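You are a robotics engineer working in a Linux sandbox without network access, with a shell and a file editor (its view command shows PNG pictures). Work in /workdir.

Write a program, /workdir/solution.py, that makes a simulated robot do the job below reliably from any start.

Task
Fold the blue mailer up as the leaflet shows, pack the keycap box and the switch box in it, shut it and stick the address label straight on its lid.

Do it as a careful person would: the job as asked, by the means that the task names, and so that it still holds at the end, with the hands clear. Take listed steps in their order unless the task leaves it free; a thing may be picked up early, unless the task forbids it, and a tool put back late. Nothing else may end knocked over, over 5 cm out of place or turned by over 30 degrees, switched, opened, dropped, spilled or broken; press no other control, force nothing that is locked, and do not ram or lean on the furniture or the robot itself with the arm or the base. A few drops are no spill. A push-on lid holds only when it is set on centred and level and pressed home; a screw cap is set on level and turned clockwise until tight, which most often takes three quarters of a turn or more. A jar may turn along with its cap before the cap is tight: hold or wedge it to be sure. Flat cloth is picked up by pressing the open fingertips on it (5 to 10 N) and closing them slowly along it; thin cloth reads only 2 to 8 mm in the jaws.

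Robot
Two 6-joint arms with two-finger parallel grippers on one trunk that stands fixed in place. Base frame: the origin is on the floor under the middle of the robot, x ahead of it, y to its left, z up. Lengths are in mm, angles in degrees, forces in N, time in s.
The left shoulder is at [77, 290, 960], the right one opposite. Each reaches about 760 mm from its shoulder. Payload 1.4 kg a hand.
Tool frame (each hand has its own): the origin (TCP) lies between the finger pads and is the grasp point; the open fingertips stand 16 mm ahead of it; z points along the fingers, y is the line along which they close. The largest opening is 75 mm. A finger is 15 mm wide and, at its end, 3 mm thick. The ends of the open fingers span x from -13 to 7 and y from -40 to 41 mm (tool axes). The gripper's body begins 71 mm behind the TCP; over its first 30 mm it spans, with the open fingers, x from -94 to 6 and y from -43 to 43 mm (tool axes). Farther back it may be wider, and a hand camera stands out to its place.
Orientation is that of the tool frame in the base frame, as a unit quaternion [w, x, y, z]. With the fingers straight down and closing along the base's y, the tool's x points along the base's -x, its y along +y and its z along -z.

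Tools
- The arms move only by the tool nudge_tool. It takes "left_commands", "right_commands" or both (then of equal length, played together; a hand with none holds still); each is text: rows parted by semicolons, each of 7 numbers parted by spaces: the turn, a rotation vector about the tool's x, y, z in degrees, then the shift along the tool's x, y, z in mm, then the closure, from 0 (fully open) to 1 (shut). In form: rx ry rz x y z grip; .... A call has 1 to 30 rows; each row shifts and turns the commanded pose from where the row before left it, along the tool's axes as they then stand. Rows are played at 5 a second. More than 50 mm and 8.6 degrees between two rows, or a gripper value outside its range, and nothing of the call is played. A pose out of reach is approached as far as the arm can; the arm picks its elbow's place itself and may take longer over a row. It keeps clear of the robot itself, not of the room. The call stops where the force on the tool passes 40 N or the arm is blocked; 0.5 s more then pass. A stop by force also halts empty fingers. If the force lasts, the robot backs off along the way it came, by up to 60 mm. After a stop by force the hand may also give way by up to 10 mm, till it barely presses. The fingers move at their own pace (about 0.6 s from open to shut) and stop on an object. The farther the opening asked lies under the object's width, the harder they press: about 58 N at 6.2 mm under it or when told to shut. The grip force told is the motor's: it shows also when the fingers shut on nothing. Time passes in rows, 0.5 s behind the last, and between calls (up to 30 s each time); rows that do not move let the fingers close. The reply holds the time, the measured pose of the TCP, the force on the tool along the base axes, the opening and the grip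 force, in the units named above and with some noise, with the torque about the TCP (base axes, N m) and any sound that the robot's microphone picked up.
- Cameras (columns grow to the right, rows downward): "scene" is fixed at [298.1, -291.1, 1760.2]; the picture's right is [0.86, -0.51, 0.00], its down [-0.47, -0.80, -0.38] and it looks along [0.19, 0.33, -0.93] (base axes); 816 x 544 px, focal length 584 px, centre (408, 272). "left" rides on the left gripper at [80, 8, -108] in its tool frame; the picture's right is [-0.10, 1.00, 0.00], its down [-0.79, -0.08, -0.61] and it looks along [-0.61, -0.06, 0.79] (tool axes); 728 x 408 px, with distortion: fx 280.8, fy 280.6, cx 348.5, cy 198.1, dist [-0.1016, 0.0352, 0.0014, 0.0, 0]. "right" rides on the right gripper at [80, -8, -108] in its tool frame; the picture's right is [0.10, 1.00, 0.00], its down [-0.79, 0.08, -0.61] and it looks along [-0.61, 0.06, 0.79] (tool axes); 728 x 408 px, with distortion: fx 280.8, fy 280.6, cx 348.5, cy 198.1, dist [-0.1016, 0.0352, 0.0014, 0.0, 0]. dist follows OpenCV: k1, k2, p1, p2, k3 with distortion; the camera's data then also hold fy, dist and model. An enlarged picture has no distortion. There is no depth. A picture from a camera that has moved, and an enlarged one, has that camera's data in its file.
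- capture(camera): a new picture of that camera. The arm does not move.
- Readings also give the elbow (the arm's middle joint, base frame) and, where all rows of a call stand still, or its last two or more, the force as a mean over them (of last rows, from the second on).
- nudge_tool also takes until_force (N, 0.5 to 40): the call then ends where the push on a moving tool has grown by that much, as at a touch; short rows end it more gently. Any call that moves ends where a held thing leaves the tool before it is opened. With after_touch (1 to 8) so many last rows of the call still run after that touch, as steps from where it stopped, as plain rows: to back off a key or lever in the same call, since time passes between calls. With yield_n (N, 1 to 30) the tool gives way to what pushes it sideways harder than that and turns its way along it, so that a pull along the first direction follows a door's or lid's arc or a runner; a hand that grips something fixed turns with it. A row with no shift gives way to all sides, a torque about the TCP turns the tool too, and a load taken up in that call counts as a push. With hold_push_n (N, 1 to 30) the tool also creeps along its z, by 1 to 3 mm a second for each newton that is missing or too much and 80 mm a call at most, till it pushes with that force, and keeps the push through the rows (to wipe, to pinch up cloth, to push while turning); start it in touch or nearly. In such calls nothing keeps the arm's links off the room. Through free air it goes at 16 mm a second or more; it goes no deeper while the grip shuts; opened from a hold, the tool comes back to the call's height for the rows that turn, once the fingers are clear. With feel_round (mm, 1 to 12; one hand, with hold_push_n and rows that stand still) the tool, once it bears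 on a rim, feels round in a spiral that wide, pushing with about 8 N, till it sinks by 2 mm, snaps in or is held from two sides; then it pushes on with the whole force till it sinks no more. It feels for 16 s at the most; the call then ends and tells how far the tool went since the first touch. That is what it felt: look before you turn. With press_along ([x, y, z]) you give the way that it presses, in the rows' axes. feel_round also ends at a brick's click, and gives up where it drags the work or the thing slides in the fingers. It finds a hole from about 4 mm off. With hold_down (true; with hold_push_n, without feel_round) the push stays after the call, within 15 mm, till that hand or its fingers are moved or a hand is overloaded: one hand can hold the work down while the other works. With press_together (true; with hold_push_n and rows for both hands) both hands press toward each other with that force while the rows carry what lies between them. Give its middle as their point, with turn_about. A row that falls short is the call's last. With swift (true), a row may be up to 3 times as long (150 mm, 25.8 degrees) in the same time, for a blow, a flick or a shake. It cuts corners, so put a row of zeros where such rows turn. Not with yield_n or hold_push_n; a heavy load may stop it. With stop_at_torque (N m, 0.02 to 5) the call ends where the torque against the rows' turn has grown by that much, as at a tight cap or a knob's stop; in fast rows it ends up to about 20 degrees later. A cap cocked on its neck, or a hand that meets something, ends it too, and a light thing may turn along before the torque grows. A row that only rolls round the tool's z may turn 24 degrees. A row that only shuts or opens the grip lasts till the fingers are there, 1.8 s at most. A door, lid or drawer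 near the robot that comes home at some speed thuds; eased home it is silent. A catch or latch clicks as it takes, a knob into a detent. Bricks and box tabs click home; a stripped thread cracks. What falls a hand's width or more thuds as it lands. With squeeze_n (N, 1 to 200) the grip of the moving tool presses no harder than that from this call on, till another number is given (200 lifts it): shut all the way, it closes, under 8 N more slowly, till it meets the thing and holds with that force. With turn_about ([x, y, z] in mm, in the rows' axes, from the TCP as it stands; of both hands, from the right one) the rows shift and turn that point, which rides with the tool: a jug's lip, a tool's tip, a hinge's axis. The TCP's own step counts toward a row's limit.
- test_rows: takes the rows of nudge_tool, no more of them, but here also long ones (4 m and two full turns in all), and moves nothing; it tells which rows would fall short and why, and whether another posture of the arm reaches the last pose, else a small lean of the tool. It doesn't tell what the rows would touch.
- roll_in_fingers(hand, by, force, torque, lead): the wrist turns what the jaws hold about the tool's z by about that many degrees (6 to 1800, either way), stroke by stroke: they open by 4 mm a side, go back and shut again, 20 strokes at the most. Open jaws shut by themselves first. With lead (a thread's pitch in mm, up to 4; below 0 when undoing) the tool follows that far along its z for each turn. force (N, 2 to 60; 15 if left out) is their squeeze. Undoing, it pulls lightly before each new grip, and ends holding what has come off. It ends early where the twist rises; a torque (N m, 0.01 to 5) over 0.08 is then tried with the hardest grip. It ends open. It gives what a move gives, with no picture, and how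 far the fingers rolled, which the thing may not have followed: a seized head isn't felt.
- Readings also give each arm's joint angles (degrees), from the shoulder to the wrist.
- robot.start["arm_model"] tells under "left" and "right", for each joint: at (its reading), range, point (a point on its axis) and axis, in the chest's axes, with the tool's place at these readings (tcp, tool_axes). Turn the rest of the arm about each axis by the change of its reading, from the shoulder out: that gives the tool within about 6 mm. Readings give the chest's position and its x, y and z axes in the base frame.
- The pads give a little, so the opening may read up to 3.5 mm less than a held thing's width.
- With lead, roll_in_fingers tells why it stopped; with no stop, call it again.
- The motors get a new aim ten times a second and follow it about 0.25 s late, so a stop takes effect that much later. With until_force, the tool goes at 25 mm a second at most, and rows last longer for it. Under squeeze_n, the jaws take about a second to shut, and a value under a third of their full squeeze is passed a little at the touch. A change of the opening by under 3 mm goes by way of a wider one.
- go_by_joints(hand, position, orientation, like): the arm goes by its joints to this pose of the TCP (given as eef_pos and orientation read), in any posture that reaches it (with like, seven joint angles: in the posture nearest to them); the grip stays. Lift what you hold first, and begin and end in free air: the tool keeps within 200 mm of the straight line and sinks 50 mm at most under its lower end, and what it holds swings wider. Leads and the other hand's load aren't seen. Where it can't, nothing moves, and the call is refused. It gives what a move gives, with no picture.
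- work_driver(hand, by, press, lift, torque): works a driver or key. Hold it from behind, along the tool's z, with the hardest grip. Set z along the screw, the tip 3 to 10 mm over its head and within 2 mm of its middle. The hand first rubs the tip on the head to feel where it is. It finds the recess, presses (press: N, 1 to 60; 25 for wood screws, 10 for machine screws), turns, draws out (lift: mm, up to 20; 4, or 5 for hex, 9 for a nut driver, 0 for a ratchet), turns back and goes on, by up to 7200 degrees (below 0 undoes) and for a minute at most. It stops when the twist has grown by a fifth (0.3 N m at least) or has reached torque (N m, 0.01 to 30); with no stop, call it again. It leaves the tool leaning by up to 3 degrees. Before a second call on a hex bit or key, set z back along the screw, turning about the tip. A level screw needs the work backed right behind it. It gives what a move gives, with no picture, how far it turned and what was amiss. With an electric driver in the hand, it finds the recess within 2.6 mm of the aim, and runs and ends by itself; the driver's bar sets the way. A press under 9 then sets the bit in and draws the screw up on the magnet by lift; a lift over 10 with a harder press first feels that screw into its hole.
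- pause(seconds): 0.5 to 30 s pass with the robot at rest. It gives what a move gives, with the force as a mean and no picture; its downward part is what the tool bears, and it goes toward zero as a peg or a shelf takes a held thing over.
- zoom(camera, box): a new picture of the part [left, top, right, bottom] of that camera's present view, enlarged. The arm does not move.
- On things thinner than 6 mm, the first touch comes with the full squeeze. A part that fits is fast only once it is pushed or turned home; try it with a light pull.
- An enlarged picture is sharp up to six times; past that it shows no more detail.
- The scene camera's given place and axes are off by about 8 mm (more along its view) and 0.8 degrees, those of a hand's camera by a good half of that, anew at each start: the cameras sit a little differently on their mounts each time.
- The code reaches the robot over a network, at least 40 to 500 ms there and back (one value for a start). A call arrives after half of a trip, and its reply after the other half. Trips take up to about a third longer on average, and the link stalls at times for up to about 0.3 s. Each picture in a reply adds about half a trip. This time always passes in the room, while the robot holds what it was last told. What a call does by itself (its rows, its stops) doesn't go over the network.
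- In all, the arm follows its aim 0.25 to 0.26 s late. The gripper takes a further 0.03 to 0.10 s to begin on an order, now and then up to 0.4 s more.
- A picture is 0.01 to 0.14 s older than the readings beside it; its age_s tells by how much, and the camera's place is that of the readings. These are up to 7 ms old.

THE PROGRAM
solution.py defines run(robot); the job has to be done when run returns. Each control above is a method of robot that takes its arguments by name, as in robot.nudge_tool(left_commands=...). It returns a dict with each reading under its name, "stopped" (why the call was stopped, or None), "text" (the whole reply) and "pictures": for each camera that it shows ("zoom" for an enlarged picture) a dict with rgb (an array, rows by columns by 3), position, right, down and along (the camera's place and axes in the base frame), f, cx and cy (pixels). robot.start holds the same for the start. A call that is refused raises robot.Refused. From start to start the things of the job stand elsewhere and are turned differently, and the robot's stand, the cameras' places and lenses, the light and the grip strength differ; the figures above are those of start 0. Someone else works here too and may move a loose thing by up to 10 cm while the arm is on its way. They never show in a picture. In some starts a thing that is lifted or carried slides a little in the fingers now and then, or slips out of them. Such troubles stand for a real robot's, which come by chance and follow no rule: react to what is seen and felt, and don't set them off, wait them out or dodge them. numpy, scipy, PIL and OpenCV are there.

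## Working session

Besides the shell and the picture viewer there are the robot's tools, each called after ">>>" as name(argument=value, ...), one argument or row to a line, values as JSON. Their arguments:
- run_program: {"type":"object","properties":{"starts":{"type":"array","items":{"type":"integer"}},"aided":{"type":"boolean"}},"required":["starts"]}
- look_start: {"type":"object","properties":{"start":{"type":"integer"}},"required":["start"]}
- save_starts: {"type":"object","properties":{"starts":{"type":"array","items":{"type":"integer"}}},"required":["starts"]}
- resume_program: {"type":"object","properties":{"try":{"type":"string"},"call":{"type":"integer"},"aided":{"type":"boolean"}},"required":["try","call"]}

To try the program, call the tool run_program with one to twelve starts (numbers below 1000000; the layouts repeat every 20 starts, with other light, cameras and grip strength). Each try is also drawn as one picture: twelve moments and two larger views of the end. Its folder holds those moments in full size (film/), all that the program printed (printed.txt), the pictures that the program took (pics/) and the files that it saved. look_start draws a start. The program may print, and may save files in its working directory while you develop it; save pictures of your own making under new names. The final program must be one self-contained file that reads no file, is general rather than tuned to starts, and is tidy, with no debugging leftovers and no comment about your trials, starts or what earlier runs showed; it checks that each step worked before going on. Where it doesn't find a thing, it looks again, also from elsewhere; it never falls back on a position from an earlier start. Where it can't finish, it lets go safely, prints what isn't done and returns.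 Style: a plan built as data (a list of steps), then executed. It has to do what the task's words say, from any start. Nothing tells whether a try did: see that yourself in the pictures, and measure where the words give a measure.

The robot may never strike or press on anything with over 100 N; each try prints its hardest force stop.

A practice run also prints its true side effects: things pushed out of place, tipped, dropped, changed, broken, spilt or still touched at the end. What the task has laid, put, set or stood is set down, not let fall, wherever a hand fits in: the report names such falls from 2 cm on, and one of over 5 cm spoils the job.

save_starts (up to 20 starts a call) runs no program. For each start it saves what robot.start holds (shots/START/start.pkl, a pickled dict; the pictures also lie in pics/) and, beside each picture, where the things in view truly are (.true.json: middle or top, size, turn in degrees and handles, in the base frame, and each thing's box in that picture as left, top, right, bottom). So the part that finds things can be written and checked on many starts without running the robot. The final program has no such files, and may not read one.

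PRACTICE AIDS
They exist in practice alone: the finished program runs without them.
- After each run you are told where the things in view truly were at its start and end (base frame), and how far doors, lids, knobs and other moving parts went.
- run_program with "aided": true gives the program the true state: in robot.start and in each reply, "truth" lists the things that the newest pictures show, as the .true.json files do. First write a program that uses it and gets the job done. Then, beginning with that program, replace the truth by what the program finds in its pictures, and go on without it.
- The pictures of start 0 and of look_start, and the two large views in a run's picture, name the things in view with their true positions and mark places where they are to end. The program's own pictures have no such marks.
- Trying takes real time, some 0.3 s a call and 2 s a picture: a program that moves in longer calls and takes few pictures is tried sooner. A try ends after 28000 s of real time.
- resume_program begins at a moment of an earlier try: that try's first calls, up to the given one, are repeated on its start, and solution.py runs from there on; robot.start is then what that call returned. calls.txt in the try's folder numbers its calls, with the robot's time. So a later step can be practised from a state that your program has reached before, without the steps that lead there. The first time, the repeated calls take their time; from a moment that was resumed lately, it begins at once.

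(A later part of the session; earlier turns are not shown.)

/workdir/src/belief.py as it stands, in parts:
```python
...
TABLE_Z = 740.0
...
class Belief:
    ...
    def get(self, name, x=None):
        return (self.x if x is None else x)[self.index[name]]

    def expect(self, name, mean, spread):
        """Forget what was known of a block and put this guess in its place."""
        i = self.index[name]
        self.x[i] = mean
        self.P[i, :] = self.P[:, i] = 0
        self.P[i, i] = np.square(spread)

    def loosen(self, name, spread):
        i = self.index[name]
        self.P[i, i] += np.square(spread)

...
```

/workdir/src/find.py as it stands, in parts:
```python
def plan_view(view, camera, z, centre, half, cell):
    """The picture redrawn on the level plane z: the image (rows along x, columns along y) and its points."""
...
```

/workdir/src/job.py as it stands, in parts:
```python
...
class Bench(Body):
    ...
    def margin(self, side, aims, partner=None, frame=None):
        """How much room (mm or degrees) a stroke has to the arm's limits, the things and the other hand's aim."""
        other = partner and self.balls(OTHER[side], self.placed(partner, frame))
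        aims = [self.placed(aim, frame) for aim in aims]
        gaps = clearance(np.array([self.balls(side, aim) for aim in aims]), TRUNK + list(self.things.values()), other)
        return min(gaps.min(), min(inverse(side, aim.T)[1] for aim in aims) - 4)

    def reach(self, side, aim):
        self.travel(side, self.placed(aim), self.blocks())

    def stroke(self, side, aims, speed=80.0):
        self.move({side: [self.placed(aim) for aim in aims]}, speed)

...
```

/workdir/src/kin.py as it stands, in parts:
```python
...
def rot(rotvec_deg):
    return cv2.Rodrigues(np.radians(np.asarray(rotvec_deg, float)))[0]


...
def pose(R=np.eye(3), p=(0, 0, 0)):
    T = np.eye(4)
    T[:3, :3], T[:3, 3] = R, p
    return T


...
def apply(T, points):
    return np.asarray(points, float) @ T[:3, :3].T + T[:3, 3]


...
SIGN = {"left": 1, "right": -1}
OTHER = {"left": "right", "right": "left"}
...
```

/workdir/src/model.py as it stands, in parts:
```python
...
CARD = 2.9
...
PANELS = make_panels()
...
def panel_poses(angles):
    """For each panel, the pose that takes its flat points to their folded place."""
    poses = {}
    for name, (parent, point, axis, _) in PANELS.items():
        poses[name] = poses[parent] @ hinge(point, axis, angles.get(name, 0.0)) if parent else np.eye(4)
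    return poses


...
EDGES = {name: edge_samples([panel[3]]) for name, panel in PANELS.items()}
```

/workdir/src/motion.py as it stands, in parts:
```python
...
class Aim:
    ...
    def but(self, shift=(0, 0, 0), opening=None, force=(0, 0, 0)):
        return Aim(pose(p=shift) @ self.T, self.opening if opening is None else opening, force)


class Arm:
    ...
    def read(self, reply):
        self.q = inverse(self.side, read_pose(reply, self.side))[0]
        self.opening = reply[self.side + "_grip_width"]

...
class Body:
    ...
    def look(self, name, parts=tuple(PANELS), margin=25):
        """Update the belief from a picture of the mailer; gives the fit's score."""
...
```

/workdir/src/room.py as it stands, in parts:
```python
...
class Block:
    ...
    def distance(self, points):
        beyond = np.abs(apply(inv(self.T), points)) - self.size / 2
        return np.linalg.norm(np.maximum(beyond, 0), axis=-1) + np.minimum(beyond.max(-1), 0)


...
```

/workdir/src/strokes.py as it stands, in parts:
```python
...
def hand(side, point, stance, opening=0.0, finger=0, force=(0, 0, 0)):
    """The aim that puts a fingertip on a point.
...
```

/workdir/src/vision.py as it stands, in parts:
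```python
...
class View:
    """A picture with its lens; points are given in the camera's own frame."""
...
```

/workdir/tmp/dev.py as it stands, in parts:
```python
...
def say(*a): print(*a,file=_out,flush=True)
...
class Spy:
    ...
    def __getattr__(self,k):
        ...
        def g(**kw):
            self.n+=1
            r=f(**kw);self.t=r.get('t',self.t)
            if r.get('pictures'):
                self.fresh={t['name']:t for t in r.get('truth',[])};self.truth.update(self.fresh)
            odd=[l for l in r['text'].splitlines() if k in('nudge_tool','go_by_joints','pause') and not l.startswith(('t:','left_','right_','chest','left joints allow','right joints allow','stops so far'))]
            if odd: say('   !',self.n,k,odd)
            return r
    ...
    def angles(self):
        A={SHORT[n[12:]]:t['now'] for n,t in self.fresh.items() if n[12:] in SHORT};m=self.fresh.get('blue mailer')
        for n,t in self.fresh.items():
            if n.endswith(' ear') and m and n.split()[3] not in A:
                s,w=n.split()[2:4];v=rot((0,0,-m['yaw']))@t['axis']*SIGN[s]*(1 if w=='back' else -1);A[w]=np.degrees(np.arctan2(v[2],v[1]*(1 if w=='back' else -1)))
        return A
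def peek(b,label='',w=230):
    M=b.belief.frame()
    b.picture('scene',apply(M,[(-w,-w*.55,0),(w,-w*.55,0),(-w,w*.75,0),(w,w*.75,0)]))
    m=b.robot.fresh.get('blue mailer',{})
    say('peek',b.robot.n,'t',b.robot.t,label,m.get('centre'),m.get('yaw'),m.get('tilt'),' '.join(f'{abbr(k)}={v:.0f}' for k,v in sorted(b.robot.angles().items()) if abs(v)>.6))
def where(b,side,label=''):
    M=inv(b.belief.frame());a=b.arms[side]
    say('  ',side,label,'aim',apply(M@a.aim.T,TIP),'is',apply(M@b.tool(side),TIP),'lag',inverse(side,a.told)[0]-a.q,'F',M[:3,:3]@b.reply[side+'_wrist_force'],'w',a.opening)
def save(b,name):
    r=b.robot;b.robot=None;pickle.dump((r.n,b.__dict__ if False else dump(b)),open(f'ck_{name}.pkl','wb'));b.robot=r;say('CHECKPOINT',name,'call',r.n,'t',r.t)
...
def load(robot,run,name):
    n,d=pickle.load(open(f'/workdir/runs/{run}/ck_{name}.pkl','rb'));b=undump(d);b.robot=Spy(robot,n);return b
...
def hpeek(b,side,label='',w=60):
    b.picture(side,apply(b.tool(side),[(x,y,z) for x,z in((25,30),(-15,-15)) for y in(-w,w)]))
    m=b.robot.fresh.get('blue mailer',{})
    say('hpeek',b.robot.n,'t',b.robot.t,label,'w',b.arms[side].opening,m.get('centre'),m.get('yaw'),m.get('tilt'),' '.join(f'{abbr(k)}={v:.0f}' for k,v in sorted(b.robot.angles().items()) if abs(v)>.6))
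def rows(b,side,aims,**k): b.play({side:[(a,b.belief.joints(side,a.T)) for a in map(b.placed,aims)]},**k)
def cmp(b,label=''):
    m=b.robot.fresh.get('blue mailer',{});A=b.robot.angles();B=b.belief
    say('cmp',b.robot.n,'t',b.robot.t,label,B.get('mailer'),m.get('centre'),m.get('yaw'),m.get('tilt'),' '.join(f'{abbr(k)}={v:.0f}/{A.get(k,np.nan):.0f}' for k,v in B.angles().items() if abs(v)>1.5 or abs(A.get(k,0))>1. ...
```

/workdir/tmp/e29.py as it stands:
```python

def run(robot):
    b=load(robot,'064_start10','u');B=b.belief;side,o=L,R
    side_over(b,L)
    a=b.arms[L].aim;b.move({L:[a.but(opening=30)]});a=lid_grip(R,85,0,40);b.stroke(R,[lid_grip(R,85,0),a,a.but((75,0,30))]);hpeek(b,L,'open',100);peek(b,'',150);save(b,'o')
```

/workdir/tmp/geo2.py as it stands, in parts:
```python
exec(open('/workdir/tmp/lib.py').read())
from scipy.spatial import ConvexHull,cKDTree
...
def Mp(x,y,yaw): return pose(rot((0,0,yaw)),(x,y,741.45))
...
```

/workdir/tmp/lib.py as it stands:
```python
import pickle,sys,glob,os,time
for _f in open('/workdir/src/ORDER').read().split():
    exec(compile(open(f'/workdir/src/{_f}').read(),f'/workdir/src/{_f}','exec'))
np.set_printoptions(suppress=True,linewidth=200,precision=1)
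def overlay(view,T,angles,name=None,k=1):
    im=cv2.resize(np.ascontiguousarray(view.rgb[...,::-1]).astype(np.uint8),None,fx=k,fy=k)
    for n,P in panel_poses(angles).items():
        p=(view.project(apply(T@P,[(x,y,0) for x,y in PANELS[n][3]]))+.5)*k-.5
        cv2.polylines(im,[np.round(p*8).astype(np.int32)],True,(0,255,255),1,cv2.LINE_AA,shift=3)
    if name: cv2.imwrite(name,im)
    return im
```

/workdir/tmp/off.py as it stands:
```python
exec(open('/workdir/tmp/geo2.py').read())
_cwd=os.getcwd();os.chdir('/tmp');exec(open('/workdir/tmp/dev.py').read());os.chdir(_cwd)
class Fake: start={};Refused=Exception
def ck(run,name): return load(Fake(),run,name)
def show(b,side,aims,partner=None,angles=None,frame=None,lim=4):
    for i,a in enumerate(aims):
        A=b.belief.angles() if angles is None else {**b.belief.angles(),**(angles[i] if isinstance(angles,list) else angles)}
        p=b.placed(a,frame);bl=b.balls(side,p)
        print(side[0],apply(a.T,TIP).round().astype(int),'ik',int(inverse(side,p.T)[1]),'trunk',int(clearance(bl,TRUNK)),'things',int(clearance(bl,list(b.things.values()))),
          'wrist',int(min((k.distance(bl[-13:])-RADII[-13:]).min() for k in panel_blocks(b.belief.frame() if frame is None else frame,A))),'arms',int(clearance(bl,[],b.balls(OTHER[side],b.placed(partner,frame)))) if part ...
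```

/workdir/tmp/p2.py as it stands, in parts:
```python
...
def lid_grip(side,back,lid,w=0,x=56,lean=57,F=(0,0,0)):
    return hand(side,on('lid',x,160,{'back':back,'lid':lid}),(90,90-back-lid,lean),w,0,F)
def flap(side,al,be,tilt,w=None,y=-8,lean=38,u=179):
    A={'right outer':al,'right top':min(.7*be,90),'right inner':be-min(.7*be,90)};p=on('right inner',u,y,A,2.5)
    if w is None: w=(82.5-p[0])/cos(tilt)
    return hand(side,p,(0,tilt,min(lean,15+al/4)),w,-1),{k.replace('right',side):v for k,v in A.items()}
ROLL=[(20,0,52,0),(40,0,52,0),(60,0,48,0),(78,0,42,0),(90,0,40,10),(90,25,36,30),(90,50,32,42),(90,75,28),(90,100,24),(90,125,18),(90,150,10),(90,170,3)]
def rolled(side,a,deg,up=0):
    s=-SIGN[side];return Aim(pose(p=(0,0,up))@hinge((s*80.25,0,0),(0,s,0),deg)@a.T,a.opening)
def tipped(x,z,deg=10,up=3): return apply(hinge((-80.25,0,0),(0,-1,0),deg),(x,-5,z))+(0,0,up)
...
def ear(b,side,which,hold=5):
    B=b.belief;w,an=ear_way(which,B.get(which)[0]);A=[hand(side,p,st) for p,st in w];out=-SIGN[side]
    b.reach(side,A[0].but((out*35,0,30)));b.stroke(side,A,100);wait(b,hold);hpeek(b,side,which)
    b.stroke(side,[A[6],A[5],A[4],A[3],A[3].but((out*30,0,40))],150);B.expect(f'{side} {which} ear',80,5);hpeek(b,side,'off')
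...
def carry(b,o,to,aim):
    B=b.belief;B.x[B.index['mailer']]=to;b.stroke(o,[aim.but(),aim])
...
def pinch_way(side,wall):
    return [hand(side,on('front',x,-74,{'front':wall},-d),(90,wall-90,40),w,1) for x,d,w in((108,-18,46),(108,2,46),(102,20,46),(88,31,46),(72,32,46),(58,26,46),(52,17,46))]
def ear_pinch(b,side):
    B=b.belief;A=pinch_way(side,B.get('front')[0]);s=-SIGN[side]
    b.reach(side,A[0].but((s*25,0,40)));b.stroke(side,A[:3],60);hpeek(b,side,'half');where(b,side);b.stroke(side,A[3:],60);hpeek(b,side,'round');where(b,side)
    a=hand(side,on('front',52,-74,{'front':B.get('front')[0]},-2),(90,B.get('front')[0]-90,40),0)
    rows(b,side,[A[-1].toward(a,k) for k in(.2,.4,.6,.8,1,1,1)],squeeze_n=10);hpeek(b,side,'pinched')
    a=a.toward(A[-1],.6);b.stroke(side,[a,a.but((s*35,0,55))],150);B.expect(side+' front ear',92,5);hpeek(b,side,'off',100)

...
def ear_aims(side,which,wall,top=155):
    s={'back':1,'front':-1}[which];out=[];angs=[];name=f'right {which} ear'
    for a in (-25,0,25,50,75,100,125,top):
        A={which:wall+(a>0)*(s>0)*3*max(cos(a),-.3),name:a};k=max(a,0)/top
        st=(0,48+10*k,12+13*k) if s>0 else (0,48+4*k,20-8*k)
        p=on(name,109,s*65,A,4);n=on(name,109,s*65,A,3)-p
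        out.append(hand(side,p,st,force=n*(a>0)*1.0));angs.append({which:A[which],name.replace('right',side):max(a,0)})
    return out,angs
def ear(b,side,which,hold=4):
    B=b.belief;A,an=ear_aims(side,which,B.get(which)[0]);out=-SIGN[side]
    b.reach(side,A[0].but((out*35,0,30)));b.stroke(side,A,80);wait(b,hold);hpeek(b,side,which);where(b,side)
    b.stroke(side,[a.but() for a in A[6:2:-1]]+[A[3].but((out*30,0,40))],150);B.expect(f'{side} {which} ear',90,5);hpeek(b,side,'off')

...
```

>>> resume_program(
  try="064_start10",
  call=285,
  aided=true,
)

```text
start 10: the program ran to its end; ended at 552 s after 16 calls; force stops 0; side effects: post box left inner is still touched; picture: runs/065_start10/film.png
truly, at the start (base frame, mm): blue mailer middle [302.0, 50.0, 741.0], turned -88.0 degrees; keycap box middle [575.0, 260.0, 748.0], turned -105.0 degrees; blue mailer inside top [306.0, 50.0, 743.0], turned -88.0 degrees; switch box middle [386.0, -183.0, 748.0], turned -41.0 degrees; address label middle [466.0, -133.0, 815.0], turned -86.0 degrees; blue mailer left back ear middle [377.0, 151.0, 741.0], turned to 0.0 degrees (shut 90.0, open 0.0); blue mailer left wall top middle [298.0, 191.0, 741.0], turned to -0.0 degrees (shut 90.0, open 0.0); blue mailer left outer wall middle [299.0, 159.0, 741.0], turned to -0.0 degrees (shut 90.0, open 0.0); blue mailer left inner wall middle [297.0, 222.0, 741.0], turned to -0.0 degrees (shut 90.0, open 0.0); blue mailer right inner wall middle [307.0, -121.0, 741.0], turned to -0.0 degrees (shut 90.0, open 0.0); blue mailer right wall top middle [306.0, -90.0, 741.0], turned to -0.0 degrees (shut 90.0, open 0.0); label feeder middle [509.0, -130.0, 777.0], turned -86.0 degrees; blue mailer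 left lid wing middle [456.0, 145.0, 741.0], turned to 0.0 degrees (shut 90.0, open 0.0); blue mailer right outer wall middle [305.0, -59.0, 741.0], turned to -0.0 degrees (shut 90.0, open 0.0); blue mailer right back ear middle [383.0, -46.0, 741.0], turned to 0.0 degrees (shut 90.0, open 0.0); blue mailer left front ear middle [222.0, 147.0, 741.0], turned to -0.0 degrees (shut 90.0, open 0.0)
truly, at the end (base frame, mm): blue mailer middle [390.0, 111.0, 741.0], turned -90.0 degrees; keycap box middle [575.0, 260.0, 748.0], turned -105.0 degrees; blue mailer inside top [394.0, 110.0, 743.0], turned -90.0 degrees; switch box middle [386.0, -183.0, 748.0], turned -41.0 degrees; address label middle [466.0, -133.0, 815.0], turned -86.0 degrees; blue mailer left inner wall middle [390.0, 175.0, 776.0], turned to 89.5 degrees (shut 90.0, open 0.0); blue mailer left outer wall middle [391.0, 192.0, 770.0], turned to 88.2 degrees (shut 90.0, open 0.0); blue mailer left front ear middle [358.0, 188.0, 771.0], turned to 89.1 degrees (shut 90.0, open 0.0); blue mailer left wall top middle [391.0, 189.0, 800.0], turned to 68.4 degrees (shut 90.0, open 0.0); blue mailer left back ear middle [423.0, 188.0, 771.0], turned to 89.1 degrees (shut 90.0, open 0.0); blue mailer right lid wing middle [453.0, 20.0, 847.0], turned to -0.3 degrees (shut 90.0, open 0.0); blue mailer front wall middle [336.0, 111.0, 769.0], turned to 82.7 degrees (shut 90.0, open 0.0); blue mailer back wall middle [444.0, 110.0, 770.0], turned to 82.7 degrees (shut 90.0, open 0.0); blue mailer left lid wing middle [455.0, 200.0, 847.0], turned to -1.3 degrees (shut 90.0, open 0.0); blue mailer lid middle [454.0, 110.0, 847.0], turned to 0.1 degrees (shut 90.0, open 0.0); blue mailer right back ear middle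 [443.0, 11.0, 768.0], turned to -0.8 degrees (shut 90.0, open 0.0)
truly, parts that move: blue mailer left back ear turns from 90 (shut) to 0 (open) degrees: 0 at the start, 0 to 148.4 on the way, 89.1 at the end; blue mailer left wall top turns from 90 (shut) to 0 (open) degrees: -0 at the start, -0 to 89 on the way, 68.4 at the end; blue mailer left outer wall turns from 90 (shut) to 0 (open) degrees: -0 at the start, -0.1 to 90 on the way, 88.2 at the end; blue mailer left inner wall turns from 90 (shut) to 0 (open) degrees: -0 at the start, -0 to 111.8 on the way, 89.5 at the end; blue mailer right inner wall turns from 90 (shut) to 0 (open) degrees: -0 at the start, -0 to -0 on the way, -0 at the end; blue mailer right wall top turns from 90 (shut) to 0 (open) degrees: -0 at the start, -0 to 5.4 on the way, 5.4 at the end; blue mailer left lid wing turns from 90 (shut) to 0 (open) degrees: 0 at the start, -6.4 to 0.7 on the way, -1.3 at the end; blue mailer right outer wall turns from 90 (shut) to 0 (open) degrees: -0 at the start, -0 to 2.8 on the way, 0.9 at the end
```

```bash
cd /workdir && ./last 6 3 500
```

```text
runs/065_start10
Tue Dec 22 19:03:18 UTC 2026
hpeek 288 t 531.8 low w 24.1 [393.0, 102.0, 741.0] -91.0 0 back=91 front=83 LBE=89 LFE=89 LI=73 LO=89 LT=89 LW=-1 lid=8 tuck=7
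   left  aim [-72.  -0.  11.] is [-66.5   5.7  15.4] lag [ 0.2  0.9 -0.8  2.5  1.3 -0.5] F [-1.6 -2.8  1.7] w 24.1
hpeek 290 t 534.8 ('squeezed', 20) w 16.4 [393.0, 102.0, 741.0] -91.0 0 back=91 front=83 LBE=89 LFE=89 LI=95 LO=90 LT=75 LW=-1 lid=8 tuck=7
hpeek 293 t 539.0 ('squeezed', 50) w 8.3 [393.0, 102.0, 742.0] -91.0 0 back=92 front=83 LBE=90 LFE=90 LI=110 LO=90 LT=70 LW=-1 lid=8 tuck=7
hpeek 296 t 543.3 ('squeezed', 200) w 8.3 [393.0, 103.0, 742.0] -91.0 0 back=92 front=83 LBE=90 LFE=90 LI=112 LO=90 LT=68 LW=-1 lid=8 tuck=7

CHECKPOINT sl call 297 t 545.4
hpeek 300 t 550.5 open w 29.9 [390.0, 110.0, 741.0] -90.0 0 back=83 front=83 LBE=89 LFE=89 LI=90 LO=88 LT=68 LW=-1 RBE=-1
peek 301 t 550.5  [390.0, 111.0, 741.0] -90.0 0 back=83 front=83 LBE=89 LFE=89 LI=90 LO=88 LT=68 LW=-1 RBE=-1
CHECKPOINT o call 301 t 550.5
```

```bash
cd /workdir && cat >> tmp/p2.py <<'E'

def side_grip(side,z=9,w=0,F=0): return hand(side,(76.5,16,z),(0,0,47),w,0,(0,0,-F))
def side_over(b,side):
    b.stroke(side,[flap(side,*r)[0] for r in ROLL[4:]]+[side_grip(side,21,22).but((SIGN[side]*4,0,0))],60);hpeek(b,side,'low',90);where(b,side)
    rows(b,side,[side_grip(side,21)]*6,squeeze_n=60);peek(b,'squeezed',150);say(b.arms[side].opening)
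    rows(b,side,[side_grip(side,21)]*2,squeeze_n=7)
    for z,F in((15,3),(10,8),(9,13)):
        b.stroke(side,[side_grip(side,z,0,F)],40);hpeek(b,side,(z,F));where(b,side)
    say(b.heard);b.heard='';save(b,'s'+side[0])
E
./mk tmp/p1.py tmp/p2.py tmp/e29.py
```

```text
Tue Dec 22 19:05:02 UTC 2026
```

>>> resume_program(
  try="064_start10",
  call=285,
  aided=true,
)

```text
start 10: the program ran to its end; ended at 549 s after 15 calls; force stops 0; side effects: post box is still touched; picture: runs/066_start10/film.png
truly, at the start (base frame, mm): blue mailer middle [302.0, 50.0, 741.0], turned -88.0 degrees; keycap box middle [575.0, 260.0, 748.0], turned -105.0 degrees; blue mailer inside top [306.0, 50.0, 743.0], turned -88.0 degrees; switch box middle [386.0, -183.0, 748.0], turned -41.0 degrees; address label middle [466.0, -133.0, 815.0], turned -86.0 degrees; blue mailer left back ear middle [377.0, 151.0, 741.0], turned to 0.0 degrees (shut 90.0, open 0.0); blue mailer left wall top middle [298.0, 191.0, 741.0], turned to -0.0 degrees (shut 90.0, open 0.0); blue mailer left outer wall middle [299.0, 159.0, 741.0], turned to -0.0 degrees (shut 90.0, open 0.0); blue mailer left inner wall middle [297.0, 222.0, 741.0], turned to -0.0 degrees (shut 90.0, open 0.0); blue mailer right inner wall middle [307.0, -121.0, 741.0], turned to -0.0 degrees (shut 90.0, open 0.0); blue mailer right wall top middle [306.0, -90.0, 741.0], turned to -0.0 degrees (shut 90.0, open 0.0); label feeder middle [509.0, -130.0, 777.0], turned -86.0 degrees; blue mailer left lid wing middle [456.0, 145.0, 741.0], turned to 0.0 degrees (shut 90.0, open 0.0); blue mailer right outer wall middle [305.0, -59.0, 741.0], turned to -0.0 degrees (shut 90.0, open 0.0); blue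 mailer right back ear middle [383.0, -46.0, 741.0], turned to 0.0 degrees (shut 90.0, open 0.0); blue mailer left front ear middle [222.0, 147.0, 741.0], turned to -0.0 degrees (shut 90.0, open 0.0)
truly, at the end (base frame, mm): blue mailer middle [393.0, 106.0, 741.0], turned -90.0 degrees; keycap box middle [575.0, 260.0, 748.0], turned -105.0 degrees; blue mailer inside top [397.0, 106.0, 743.0], turned -90.0 degrees; switch box middle [386.0, -183.0, 748.0], turned -41.0 degrees; address label middle [466.0, -133.0, 815.0], turned -86.0 degrees; blue mailer left outer wall middle [392.0, 187.0, 770.0], turned to 89.6 degrees (shut 90.0, open 0.0); blue mailer left inner wall middle [392.0, 180.0, 772.0], turned to 99.2 degrees (shut 90.0, open 0.0); blue mailer left front ear middle [360.0, 183.0, 771.0], turned to 89.8 degrees (shut 90.0, open 0.0); blue mailer left wall top middle [392.0, 183.0, 799.0], turned to 79.9 degrees (shut 90.0, open 0.0); blue mailer right lid wing middle [445.0, 17.0, 848.0], turned to -0.3 degrees (shut 90.0, open 0.0); blue mailer front wall middle [338.0, 106.0, 769.0], turned to 81.6 degrees (shut 90.0, open 0.0); blue mailer back wall middle [443.0, 106.0, 770.0], turned to 89.5 degrees (shut 90.0, open 0.0); blue mailer left lid wing middle [445.0, 196.0, 848.0], turned to -1.4 degrees (shut 90.0, open 0.0); blue mailer right back ear middle [444.0, 7.0, 769.0], turned to -0.8 degrees (shut 90.0, open 0.0); blue mailer lid middle [445.0, 106.0, 847.0], turned to -1.0 degrees (shut 90.0, open 0.0); blue mailer tuck flap middle [444.0, 106.0, 921.0], turned to 6.4 degrees (shut 90.0, open 0.0)
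truly, parts that move: blue mailer left back ear turns from 90 (shut) to 0 (open) degrees: 0 at the start, 0 to 89.5 on the way, 89.4 at the end; blue mailer left wall top turns from 90 (shut) to 0 (open) degrees: -0 at the start, -0 to 87.9 on the way, 79.9 at the end; blue mailer left outer wall turns from 90 (shut) to 0 (open) degrees: -0 at the start, -0 to 90 on the way, 89.6 at the end; blue mailer left inner wall turns from 90 (shut) to 0 (open) degrees: -0 at the start, -0 to 111.6 on the way, 99.2 at the end; blue mailer right inner wall turns from 90 (shut) to 0 (open) degrees: -0 at the start, -0 to -0 on the way, -0 at the end; blue mailer right wall top turns from 90 (shut) to 0 (open) degrees: -0 at the start, -0 to -0 on the way, -0 at the end; blue mailer left lid wing turns from 90 (shut) to 0 (open) degrees: 0 at the start, -6.4 to 0 on the way, -1.4 at the end; blue mailer right outer wall turns from 90 (shut) to 0 (open) degrees: -0 at the start, -0 to -0 on the way, -0 at the end
```

```bash
cd /workdir && ./last 6 3 500
```

```text
runs/066_start10
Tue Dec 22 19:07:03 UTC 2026
hpeek 287 t 531.6 low w 27.1 [396.0, 102.0, 742.0] -91.0 0 back=91 front=83 LBE=89 LFE=89 LI=73 LO=89 LT=88 LW=-1 lid=8 tuck=7
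   left  aim [-72.5  16.   21. ] is [-68.8  15.5  21.4] lag [ 0.4  0.7  0.2  0.1  2.  -0.7] F [-0.2 -2.   4.4] w 27.1
peek 289 t 534.3 squeezed [398.0, 101.0, 742.0] -91.0 0 back=91 front=83 LBE=90 LFE=90 LI=112 LO=90 LT=68 LW=-2 lid=8 tuck=7
8.0
hpeek 292 t 537.1 (15, 3) w 9.1 [397.0, 101.0, 742.0] -91.0 0 back=91 front=83 LBE=90 LFE=90 LI=109 LO=90 LT=71 LW=-2 lid=9 tuck=7
   left  aim [-76.5  16.   15. ] is [-74.5  17.   20.5] lag [-0.1  2.4  0.3  3.  -0.2 -0. ] F [ 1.4 -3.5 12.2] w 9.1
   ! 293 nudge_tool ['heard: click']
hpeek 294 t 539.5 (10, 8) w 9.2 [397.0, 102.0, 742.0] -91.0 0 back=91 front=83 LBE=90 LFE=89 LI=100 LO=90 LT=80 LW=-2 lid=9 tuck=7
   left  aim [-76.5  16.   10. ] is [-75.2  16.   10.1] lag [-0.   2.3  1.1  8.  -0.7  0.5] F [ 1.  -0.5  8.4] w 9.2
hpeek 296 t 541.2 (9, 13) w 9.3 [397.0, 102.0, 742.0] -91.0 0 back=91 front=82 LBE=90 LFE=89 LI=100 LO=90 LT=81 lid=9 RBE=-1 tuck=7
   left  aim [-76.5  16.    9. ] is [-76.1  12.3   5. ] lag [ 0.1  3.2  1.9 11.5 -1.   0.4] F [ 1.5  1.6 12.8] w 9.3
heard: click
CHECKPOINT sl call 296 t 541.2
hpeek 299 t 547.8 open w 29.4 [393.0, 106.0, 741.0] -90.0 0 back=90 front=82 LBE=89 LFE=90 LI=99 LO=90 LT=80 LW=-1 lid=-1 RBE=-1
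peek 300 t 547.8  [393.0, 106.0, 741.0] -90.0 0 back=90 front=82 LBE=89 LFE=90 LI=99 LO=90 LT=80 LW=-1 lid=-1 RBE=-1
CHECKPOINT o call 300 t 547.8
```

```bash
cd /workdir && cat >> tmp/p2.py <<'E'

def side_up2(b,side,g):
    o=OTHER[side];U=lambda x,z,t=52:hand(side,tipped(x,z),(0,t,20))
    b.reach(side,U(222,-8));b.stroke(o,[g.but(),rolled(o,g,10,3)])
    b.stroke(side,[U(215,-27),U(178,-24),U(178,-10)]);hpeek(b,side,'under',100)
    b.stroke(o,[g.but(),g])
    b.stroke(side,[flap(side,*r)[0] for r in ROLL[1:4]]);hpeek(b,side,'up',100)
E
sed -i 's/st=(0,48+10\*k,12+13\*k) if/st=(0,48+10*k,30+5*k) if/' tmp/p2.py
cat > tmp/e29.py <<'E'

def run(robot):
    b=load(robot,'066_start10','sl');B=b.belief;side,o=R,L
    for k,v in {'back':90,'front':82,'left outer':90,'left top':80,'left inner':100,'tuck':7}.items(): B.expect(k,v,1)
    g=side_grip(L,11,0,5);rows(b,L,[g]*3,squeeze_n=50)
    a=lid_grip(R,90,0,40);b.stroke(R,[a,a.but((75,0,30))]);B.loosen('mailer',(5,5,2));b.look('scene');cmp(b)
    carry(b,L,(400,135,-90),g);b.look('scene');cmp(b)
    ear(b,R,'back');ear(b,R,'front');save(b,'e');side_up2(b,R,g);save(b,'u');side_over(b,R)
E
cat > tmp/t.py <<'E'
exec(open('/workdir/tmp/off.py').read());exec(open('/workdir/tmp/p2.py').read())
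b=ck('066_start10','sl');h=side_grip(L)
for M in(Mp(400,135,-90),Mp(380,110,-80),Mp(380,110,-100)):
  print([int(b.margin(R,A,h,M)) for A in(ear_aims(R,'back',90)[0],ear_aims(R,'front',82)[0],[hand(R,tipped(x,z),(0,52,20)) for x,z in((222,-8),(215,-27))],[flap(R,*r)[0] for r in ROLL[1:]],[side_grip(R)])],int(b.margin(L,[h,rolled(L,h,10,3)],None,M)))
M=Mp(400,135,-90)
for w in('front','back'):
  A,an=ear_aims(R,w,85);show(b,R,A,h,[{'front':83,'back':90,'right back ear':90,**a} for a in an],M)
show(b,R,[flap(R,*r)[0] for r in ROLL[1::2]]+[side_grip(R)],h,None,M,-99)
E
python3 tmp/t.py; ./mk tmp/p1.py tmp/p2.py tmp/e29.py
```

```text
[-20, 5, -9, 17, 13] 19
[-26, -12, -16, 12, 6] 14
[-13, -16, 14, 14, 12] 19
r [104 -69  13] ik 37 trunk 30 things 42 wrist 69 arms 136 RFE:-2.0f1d28
r [109 -56  14] ik 39 trunk 43 things 28 wrist 72 arms 138 RFE:-3.8f1d28
r [108 -42  15] ik 43 trunk 59 things 15 wrist 74 arms 136 RFE:-3.3f1d28
r [101 -30  16] ik 47 trunk 73 things 10 wrist 74 arms 129 RFE:-0.7f1d10
r [ 89 -22  17] ik 51 trunk 84 things 4 wrist 70 arms 119 RFE:0.7f1d10
r [ 75 -20  17] ik 55 trunk 88 things 8 wrist 56 arms 107 RFE:-0.6f1d10 RW:3.3body
r [ 62 -23  17] ik 57 trunk 87 things 21 wrist 45 arms 95 RFE:-1.4f1d10 RW:-2.6body
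r [ 49 -35  16] ik 57 trunk 78 things 36 wrist 38 arms 83 front:3.8f1d46 RFE:-2.1f1d10 RW:-0.1f1d68
r [104  69  13] ik 53 trunk 151 things -18 wrist 59 arms 155 RBE:-5.2f1d46
r [109  56  14] ik 51 trunk 138 things -17 wrist 66 arms 157 RBE:-3.8f1d28
r [108  41  15] ik 45 trunk 119 things -19 wrist 70 arms 155 RBE:-3.8f1d28
r [101  29  16] ik 40 trunk 104 things -17 wrist 67 arms 144 RBE:-2.3f1d10
r [89 22 17] ik 36 trunk 94 things -6 wrist 65 arms 130 RBE:-1.3f1d10
r [75 20 18] ik 34 trunk 90 things 2 wrist 53 arms 118 RBE:-0.0f1d10
r [62 24 17] ik 32 trunk 91 things 9 wrist 44 arms 109 RBE:0.8f1d10
r [49 35 16] ik 31 trunk 99 things 15 wrist 41 arms 106 RFE:1.7stalk RBE:-0.3f-1d10 RW:1.6body
r [158  -8  62] ik 38 trunk 84 things 19 wrist 127 arms 178 
r [103  -8  96] ik 43 trunk 72 things 83 wrist 124 arms 121 
r [78 -8 87] ik 49 trunk 70 things 87 wrist 112 arms 84 
r [62 -8 62] ik 58 trunk 70 things 85 wrist 92 arms 62 
r [63 -8 33] ik 65 trunk 70 things 89 wrist 73 arms 58 
r [74 -8 23] ik 60 trunk 70 things 112 wrist 66 arms 17 
r [76 16  9] ik 51 trunk 87 things 107 wrist 43 arms 13 
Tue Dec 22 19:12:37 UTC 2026
```

```bash
cd /workdir && cat >> tmp/p2.py <<'E'

def frame_at(site): return pose(rot((0,0,site[2])),(site[0],site[1],TABLE_Z+CARD/2))
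def best_site(b,work,enough=18):
    now=b.belief.get('mailer');P=panel_poses(b.belief.angles())
    card=np.concatenate([apply(P[n],EDGES[n][0][::8]) for n in PANELS]);things=list(b.things.values())
    def gaps(site):
        F=frame_at(site);yield min(k.distance(apply(F,card)).min() for k in things)
        for side,aims,partner in work:
            for a in aims: yield b.margin(side,[a],partner,F)
    sites=[now]+[np.array(s,float) for s in np.mgrid[290:481:15,-120:211:15,-120:-59:7.5].reshape(3,-1).T]
    cost=lambda s:np.linalg.norm((s-now)*(1,1,3))/25
    best=(-99,now)
    for s in sorted(sites,key=cost):
        m=enough-cost(s)
        if m<best[0]: break
        for g in gaps(s):
            m=min(m,g-cost(s))
            if m<best[0]: break
        else: best=(m,s)
    say('site',best[1],round(best[0]+cost(best[1])));return best[1]
def side_work(side): return [hand(side,tipped(x,z),(0,52,20)) for x,z in((222,-8),(215,-27))]+[flap(side,*r)[0] for r in ROLL[1::3]]+[side_grip(side)]
E
cat > tmp/e29.py <<'E'

def run(robot):
    b=load(robot,'066_start10','sl');B=b.belief;side,o=R,L
    for k,v in {'back':90,'front':82,'left outer':90,'left top':80,'left inner':100,'tuck':7}.items(): B.expect(k,v,1)
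    g=side_grip(L,11,0,5);rows(b,L,[g]*3,squeeze_n=50)
    a=lid_grip(R,90,0,40);b.stroke(R,[a,a.but((75,0,30))]);B.loosen('mailer',(5,5,2));b.look('scene');cmp(b)
    def bring(A): carry(b,L,best_site(b,[(R,A,g),(L,[g],None)]),g);b.look('scene');cmp(b)
    for w in('back','front'): bring(ear_aims(R,w,B.get(w)[0])[0]);ear(b,R,w)
    save(b,'e');b.stroke(R,[hand(R,(170,0,90),(0,30,20))]);bring(side_work(R));side_up2(b,R,g);save(b,'u');side_over(b,R)
E
cat > tmp/t.py <<'E'
exec(open('/workdir/tmp/off.py').read());exec(open('/workdir/tmp/p2.py').read());say=print
b=ck('066_start10','sl');g=side_grip(L)
for k,v in {'back':90,'front':82,'left outer':90,'left top':80,'left inner':100,'tuck':7}.items(): b.belief.expect(k,v,1)
for A in(ear_aims(R,'back',90)[0],ear_aims(R,'front',82)[0],side_work(R)):
  t=time.time();best_site(b,[(R,A,g),(L,[g],None)]);print(time.time()-t)
E
python3 tmp/t.py; ./mk tmp/p1.py tmp/p2.py tmp/e29.py
```

```text
site [ 380.  180. -105.] 18
0.8110899925231934
site [410.  135.  -97.5] 18
0.10967493057250977
site [ 425.  120. -105.] 18
0.2718343734741211
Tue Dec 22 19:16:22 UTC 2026
```

>>> resume_program(
  try="066_start10",
  call=296,
  aided=true,
)

```text
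start 10: the program ran to its end; ended at 614 s after 40 calls; force stops 0; side effects: post box right back ear is still touched; post box left side is still touched; post box left inner is still touched; post box front is still touched; post box right front ear is still touched; picture: runs/067_start10/film.png
truly, at the start (base frame, mm): blue mailer middle [302.0, 50.0, 741.0], turned -88.0 degrees; keycap box middle [575.0, 260.0, 748.0], turned -105.0 degrees; blue mailer inside top [306.0, 50.0, 743.0], turned -88.0 degrees; switch box middle [386.0, -183.0, 748.0], turned -41.0 degrees; address label middle [466.0, -133.0, 815.0], turned -86.0 degrees; blue mailer left back ear middle [377.0, 151.0, 741.0], turned to 0.0 degrees (shut 90.0, open 0.0); blue mailer left wall top middle [298.0, 191.0, 741.0], turned to -0.0 degrees (shut 90.0, open 0.0); blue mailer left outer wall middle [299.0, 159.0, 741.0], turned to -0.0 degrees (shut 90.0, open 0.0); blue mailer left inner wall middle [297.0, 222.0, 741.0], turned to -0.0 degrees (shut 90.0, open 0.0); blue mailer right inner wall middle [307.0, -121.0, 741.0], turned to -0.0 degrees (shut 90.0, open 0.0); blue mailer right wall top middle [306.0, -90.0, 741.0], turned to -0.0 degrees (shut 90.0, open 0.0); label feeder middle [509.0, -130.0, 777.0], turned -86.0 degrees; blue mailer left lid wing middle [456.0, 145.0, 741.0], turned to 0.0 degrees (shut 90.0, open 0.0); blue mailer right outer wall middle [305.0, -59.0, 741.0], turned to -0.0 degrees (shut 90.0, open 0.0); blue mailer right back ear middle [383.0, -46.0, 741.0], turned to 0.0 degrees (shut 90.0, open 0.0); blue mailer left front ear middle [222.0, 147.0, 741.0], turned to -0.0 degrees (shut 90.0, open 0.0)
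truly, at the end (base frame, mm): blue mailer middle [415.0, 162.0, 741.0], turned -105.0 degrees; keycap box middle [575.0, 260.0, 748.0], turned -105.0 degrees; blue mailer inside top [419.0, 161.0, 743.0], turned -105.0 degrees; switch box middle [386.0, -183.0, 748.0], turned -41.0 degrees; address label middle [466.0, -133.0, 815.0], turned -86.0 degrees; blue mailer left outer wall middle [436.0, 240.0, 770.0], turned to 89.7 degrees (shut 90.0, open 0.0); blue mailer left inner wall middle [434.0, 233.0, 772.0], turned to 100.0 degrees (shut 90.0, open 0.0); blue mailer left front ear middle [404.0, 245.0, 771.0], turned to 89.4 degrees (shut 90.0, open 0.0); blue mailer right back ear middle [423.0, 81.0, 768.0], turned to 91.0 degrees (shut 90.0, open 0.0); blue mailer right front ear middle [351.0, 81.0, 770.0], turned to 35.2 degrees (shut 90.0, open 0.0); blue mailer left wall top middle [435.0, 236.0, 799.0], turned to 80.5 degrees (shut 90.0, open 0.0); blue mailer right outer wall middle [387.0, 57.0, 743.0], turned to 2.1 degrees (shut 90.0, open 0.0); blue mailer right wall top middle [379.0, 27.0, 746.0], turned to 34.7 degrees (shut 90.0, open 0.0); blue mailer front wall middle [363.0, 176.0, 769.0], turned to 82.5 degrees (shut 90.0, open 0.0); blue mailer right inner wall middle [373.0, 2.0, 764.0], turned to -0.9 degrees (shut 90.0, open 0.0); blue mailer right lid wing middle [438.0, 63.0, 848.0], turned to -0.4 degrees (shut 90.0, open 0.0)
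truly, parts that move: blue mailer left back ear turns from 90 (shut) to 0 (open) degrees: 0 at the start, 0 to 89.8 on the way, 89.4 at the end; blue mailer left wall top turns from 90 (shut) to 0 (open) degrees: -0 at the start, -0 to 87.9 on the way, 80.5 at the end; blue mailer left outer wall turns from 90 (shut) to 0 (open) degrees: -0 at the start, -0 to 90.4 on the way, 89.7 at the end; blue mailer left inner wall turns from 90 (shut) to 0 (open) degrees: -0 at the start, -0 to 111.6 on the way, 100 at the end; blue mailer right inner wall turns from 90 (shut) to 0 (open) degrees: -0 at the start, -0.9 to 7.8 on the way, -0.9 at the end; blue mailer right wall top turns from 90 (shut) to 0 (open) degrees: -0 at the start, -0 to 34.7 on the way, 34.7 at the end; blue mailer left lid wing turns from 90 (shut) to 0 (open) degrees: 0 at the start, -6.4 to 0 on the way, -1.4 at the end; blue mailer right outer wall turns from 90 (shut) to 0 (open) degrees: -0 at the start, -0 to 12.2 on the way, 2.1 at the end
```

```bash
cd /workdir && ./last 12 4 400; cat > tmp/plans.py <<'E'
exec(open('/workdir/tmp/lib.py').read());import pickle
ims=[]
for s in range(20):
    st=pickle.load(open(f'/workdir/shots/{s}/start.pkl','rb'));v=View(st['pictures']['scene'])
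    im,P=plan_view(v,v.told,740,(470,20),(350,520),3.3);im=np.ascontiguousarray(im[::-1,::-1].astype(np.uint8))
    px=lambda x,y:(int((540-y)/3.3),int((820-x)/3.3))
    for x in(300,400,500,600): cv2.line(im,px(x,-20),px(x,20),(255,0,0))
    for y in range(-300,301,100): cv2.line(im,px(380,y),px(420,y),(255,0,0))
    cv2.putText(im,str(s),(3,16),0,.6,(255,255,0),2);ims.append(im)
cv2.imwrite('/workdir/tmp/b.png',np.vstack([np.hstack(ims[i:i+5]) for i in range(0,20,5)])[...,::-1])
E
python3 tmp/plans.py
```

```text
runs/067_start10
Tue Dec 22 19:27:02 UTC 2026
cmp 299 t 546.1  [400.1 103.7 -91.1] [396.0, 103.0, 742.0] -91.0 0 front=82/82 back=92/91 lid=2/1 tuck=7/nan LFE=90/89 LBE=90/89 LO=90/90 LT=80/81 LI=100/100
site [ 380.  180. -105.] 18
cmp 301 t 550.6  [ 380.  180. -105.] [384.0, 174.0, 742.0] -105.0 0 front=82/82 back=92/91 lid=2/1 tuck=7/nan LFE=90/89 LBE=90/89 LO=90/90 LT=80/81 LI=100/100
hpeek 305 t 562.5 back w 0.2 [384.0, 176.0, 742.0] -105.0 0 back=91 front=82 LBE=90 LFE=90 LI=100 LO=90 LT=81 RBE=138 RT=1
   right  aim [49.4 33.  14.2] is [51.6 36.  12.8] lag [-0.2  0.5 -0.8 -1.   1.   0.7] F [ 2.7 -2.3  2.9] w 0.2
hpeek 307 t 565.0 off w 0.2 [384.0, 176.0, 742.0] -105.0 0 back=91 front=82 LBE=90 LFE=89 LI=100 LO=90 LT=81 RBE=80 RI=1 RT=1
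site [410.  180.  -97.5] 18
cmp 309 t 567.3  [410.  180.  -97.5] [415.0, 178.0, 742.0] -98.0 0 front=82/82 back=92/91 lid=2/nan tuck=7/nan LFE=90/89 LBE=90/90 LO=90/90 LT=80/81 LI=100/100 RBE=90/nan
hpeek 313 t 577.8 front w 0.2 [417.0, 187.0, 741.0] -97.0 0 back=91 front=82 LBE=90 LFE=90 LI=99 LO=90 LT=81 RBE=80 RFE=102 RI=1 RT=1
   right  aim [ 49.4 -35.5  16.8] is [ 65.  -29.6   4.3] lag [ 2.2  0.5 -0.9 -2.5 -1.5  1.2] F [8.7 0.5 4.1] w 0.2
hpeek 315 t 580.5 off w 0.2 [417.0, 186.0, 741.0] -97.0 0 back=91 front=82 LBE=90 LFE=90 LI=99 LO=90 LT=81 RFE=57 RI=1 RT=1
CHECKPOINT e call 315 t 580.5
site [ 410.  165. -105.] 18
cmp 318 t 585.5  [ 410.  165. -105.] [414.0, 164.0, 742.0] -105.0 0 front=82/82 back=92/91 lid=2/nan tuck=7/nan LFE=90/90 LBE=90/90 LO=90/90 LT=80/81 LI=100/100 RFE=90/nan RBE=90/nan
hpeek 322 t 591.6 under w 0.2 [415.0, 162.0, 758.0] -106.0 10 back=91 front=82 LBE=90 LFE=89 LI=100 LO=90 LT=81 LW=-1 RI=1 RO=1 RT=1
hpeek 325 t 596.9 up w 0.2 [415.0, 162.0, 743.0] -105.0 1 back=90 front=82 LBE=90 LFE=90 LI=100 LO=90 LT=81 RBE=80 RFE=57 RI=-1
CHECKPOINT u call 325 t 596.9
hpeek 327 t 604.2 low w 21.5 [415.0, 162.0, 741.0] -105.0 0 back=90 front=82 LBE=89 LFE=89 LI=100 LO=90 LT=80 RBE=84 RFE=42 RO=2 RT=35
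   right  aim [72.5 16.  21. ] is [70.4 14.  22.4] lag [ 0.   0.6  0.4 -1.3  0.7 -0.1] F [ 5.4 -1.1  1.6] w 21.5
peek 329 t 606.9 squeezed [415.0, 162.0, 741.0] -105.0 0 back=91 front=82 LBE=89 LFE=89 LI=100 LO=90 LT=80 RBE=92 RFE=43 RI=-1 RO=2 RT=35
1.6
hpeek 332 t 609.7 (15, 3) w 2.5 [415.0, 162.0, 741.0] -105.0 0 back=91 front=82 LBE=89 LFE=89 LI=100 LO=90 LT=80 RBE=92 RFE=43 RI=-1 RO=2 RT=35
   right  aim [76.5 16.  15. ] is [74.9 14.4 21. ] lag [-0.2  2.7  0.9  0.3 -1.2  0.4] F [ 5.6 -2.3  7.8] w 2.5
hpeek 334 t 611.5 (10, 8) w 2.7 [415.0, 162.0, 741.0] -105.0 0 back=91 front=82 LBE=89 LFE=89 LI=100 LO=90 LT=80 RBE=92 RFE=39 RI=-1 RO=2 RT=35
   right  aim [76.5 16.  10. ] is [74.8 12.8 18.5] lag [-0.3  4.7  2.2  0.6 -3.5  0.4] F [ 7.6 -2.9 13.6] w 2.7
hpeek 336 t 613.0 (9, 13) w 2.8 [415.0, 162.0, 741.0] -105.0 0 back=91 front=82 LBE=89 LFE=89 LI=100 LO=90 LT=80 RBE=91 RFE=36 RI=-1 RO=2 RT=35
   right  aim [76.5 16.   9. ] is [75.6 11.9 16.6] lag [-0.5  6.5  2.7  2.2 -6.3  0.5] F [ 4.3 -2.8 17.6] w 2.8

CHECKPOINT sr call 336 t 613.0
```

View /workdir/tmp/b.png

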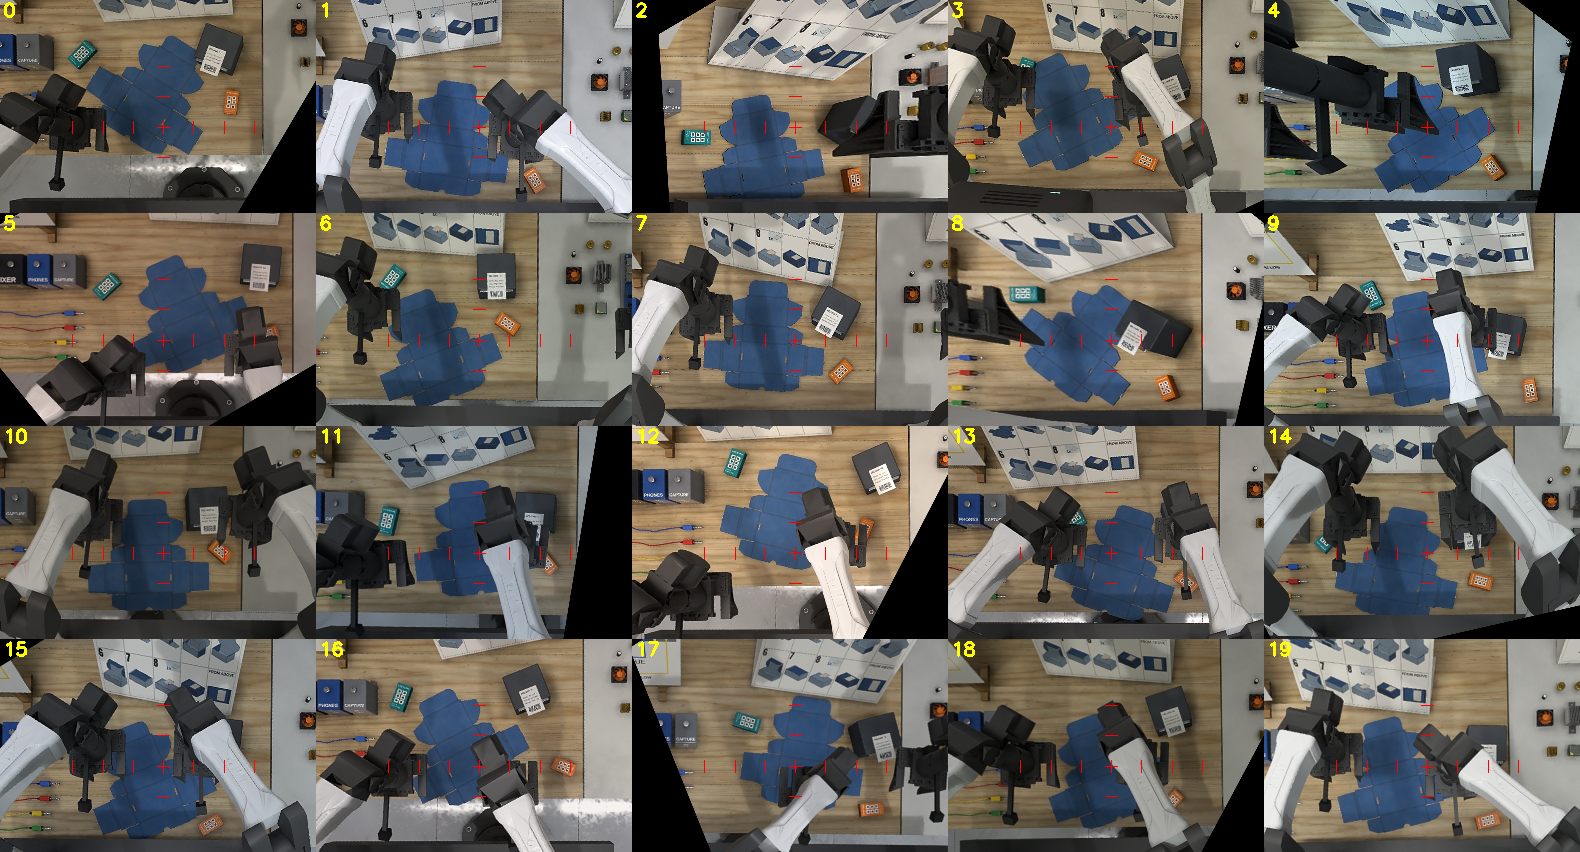

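```bash
cd /workdir && cat > tmp/e29.py <<'E'

def run(robot):
    b=load(robot,'067_start10','e');B=b.belief;side,o=R,L
    g=side_grip(L,11,0,5);B.expect('right front ear',57,3)
    def bring(A): carry(b,L,best_site(b,[(R,A,g),(L,[g],None)]),g);B.loosen('mailer',(3,3,1));b.look('scene');cmp(b)
    bring(pinch_way(R,82));ear_pinch(b,R);assert b.robot.angles()['right front ear']>80
    b.stroke(R,[hand(R,(170,0,90),(0,30,20))]);save(b,'e');bring(side_work(R));side_up2(b,R,g);assert b.robot.angles()['right outer']>40;save(b,'u');side_over(b,R)
E
./mk tmp/p1.py tmp/p2.py tmp/e29.py
```

```text
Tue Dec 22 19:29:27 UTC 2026
```

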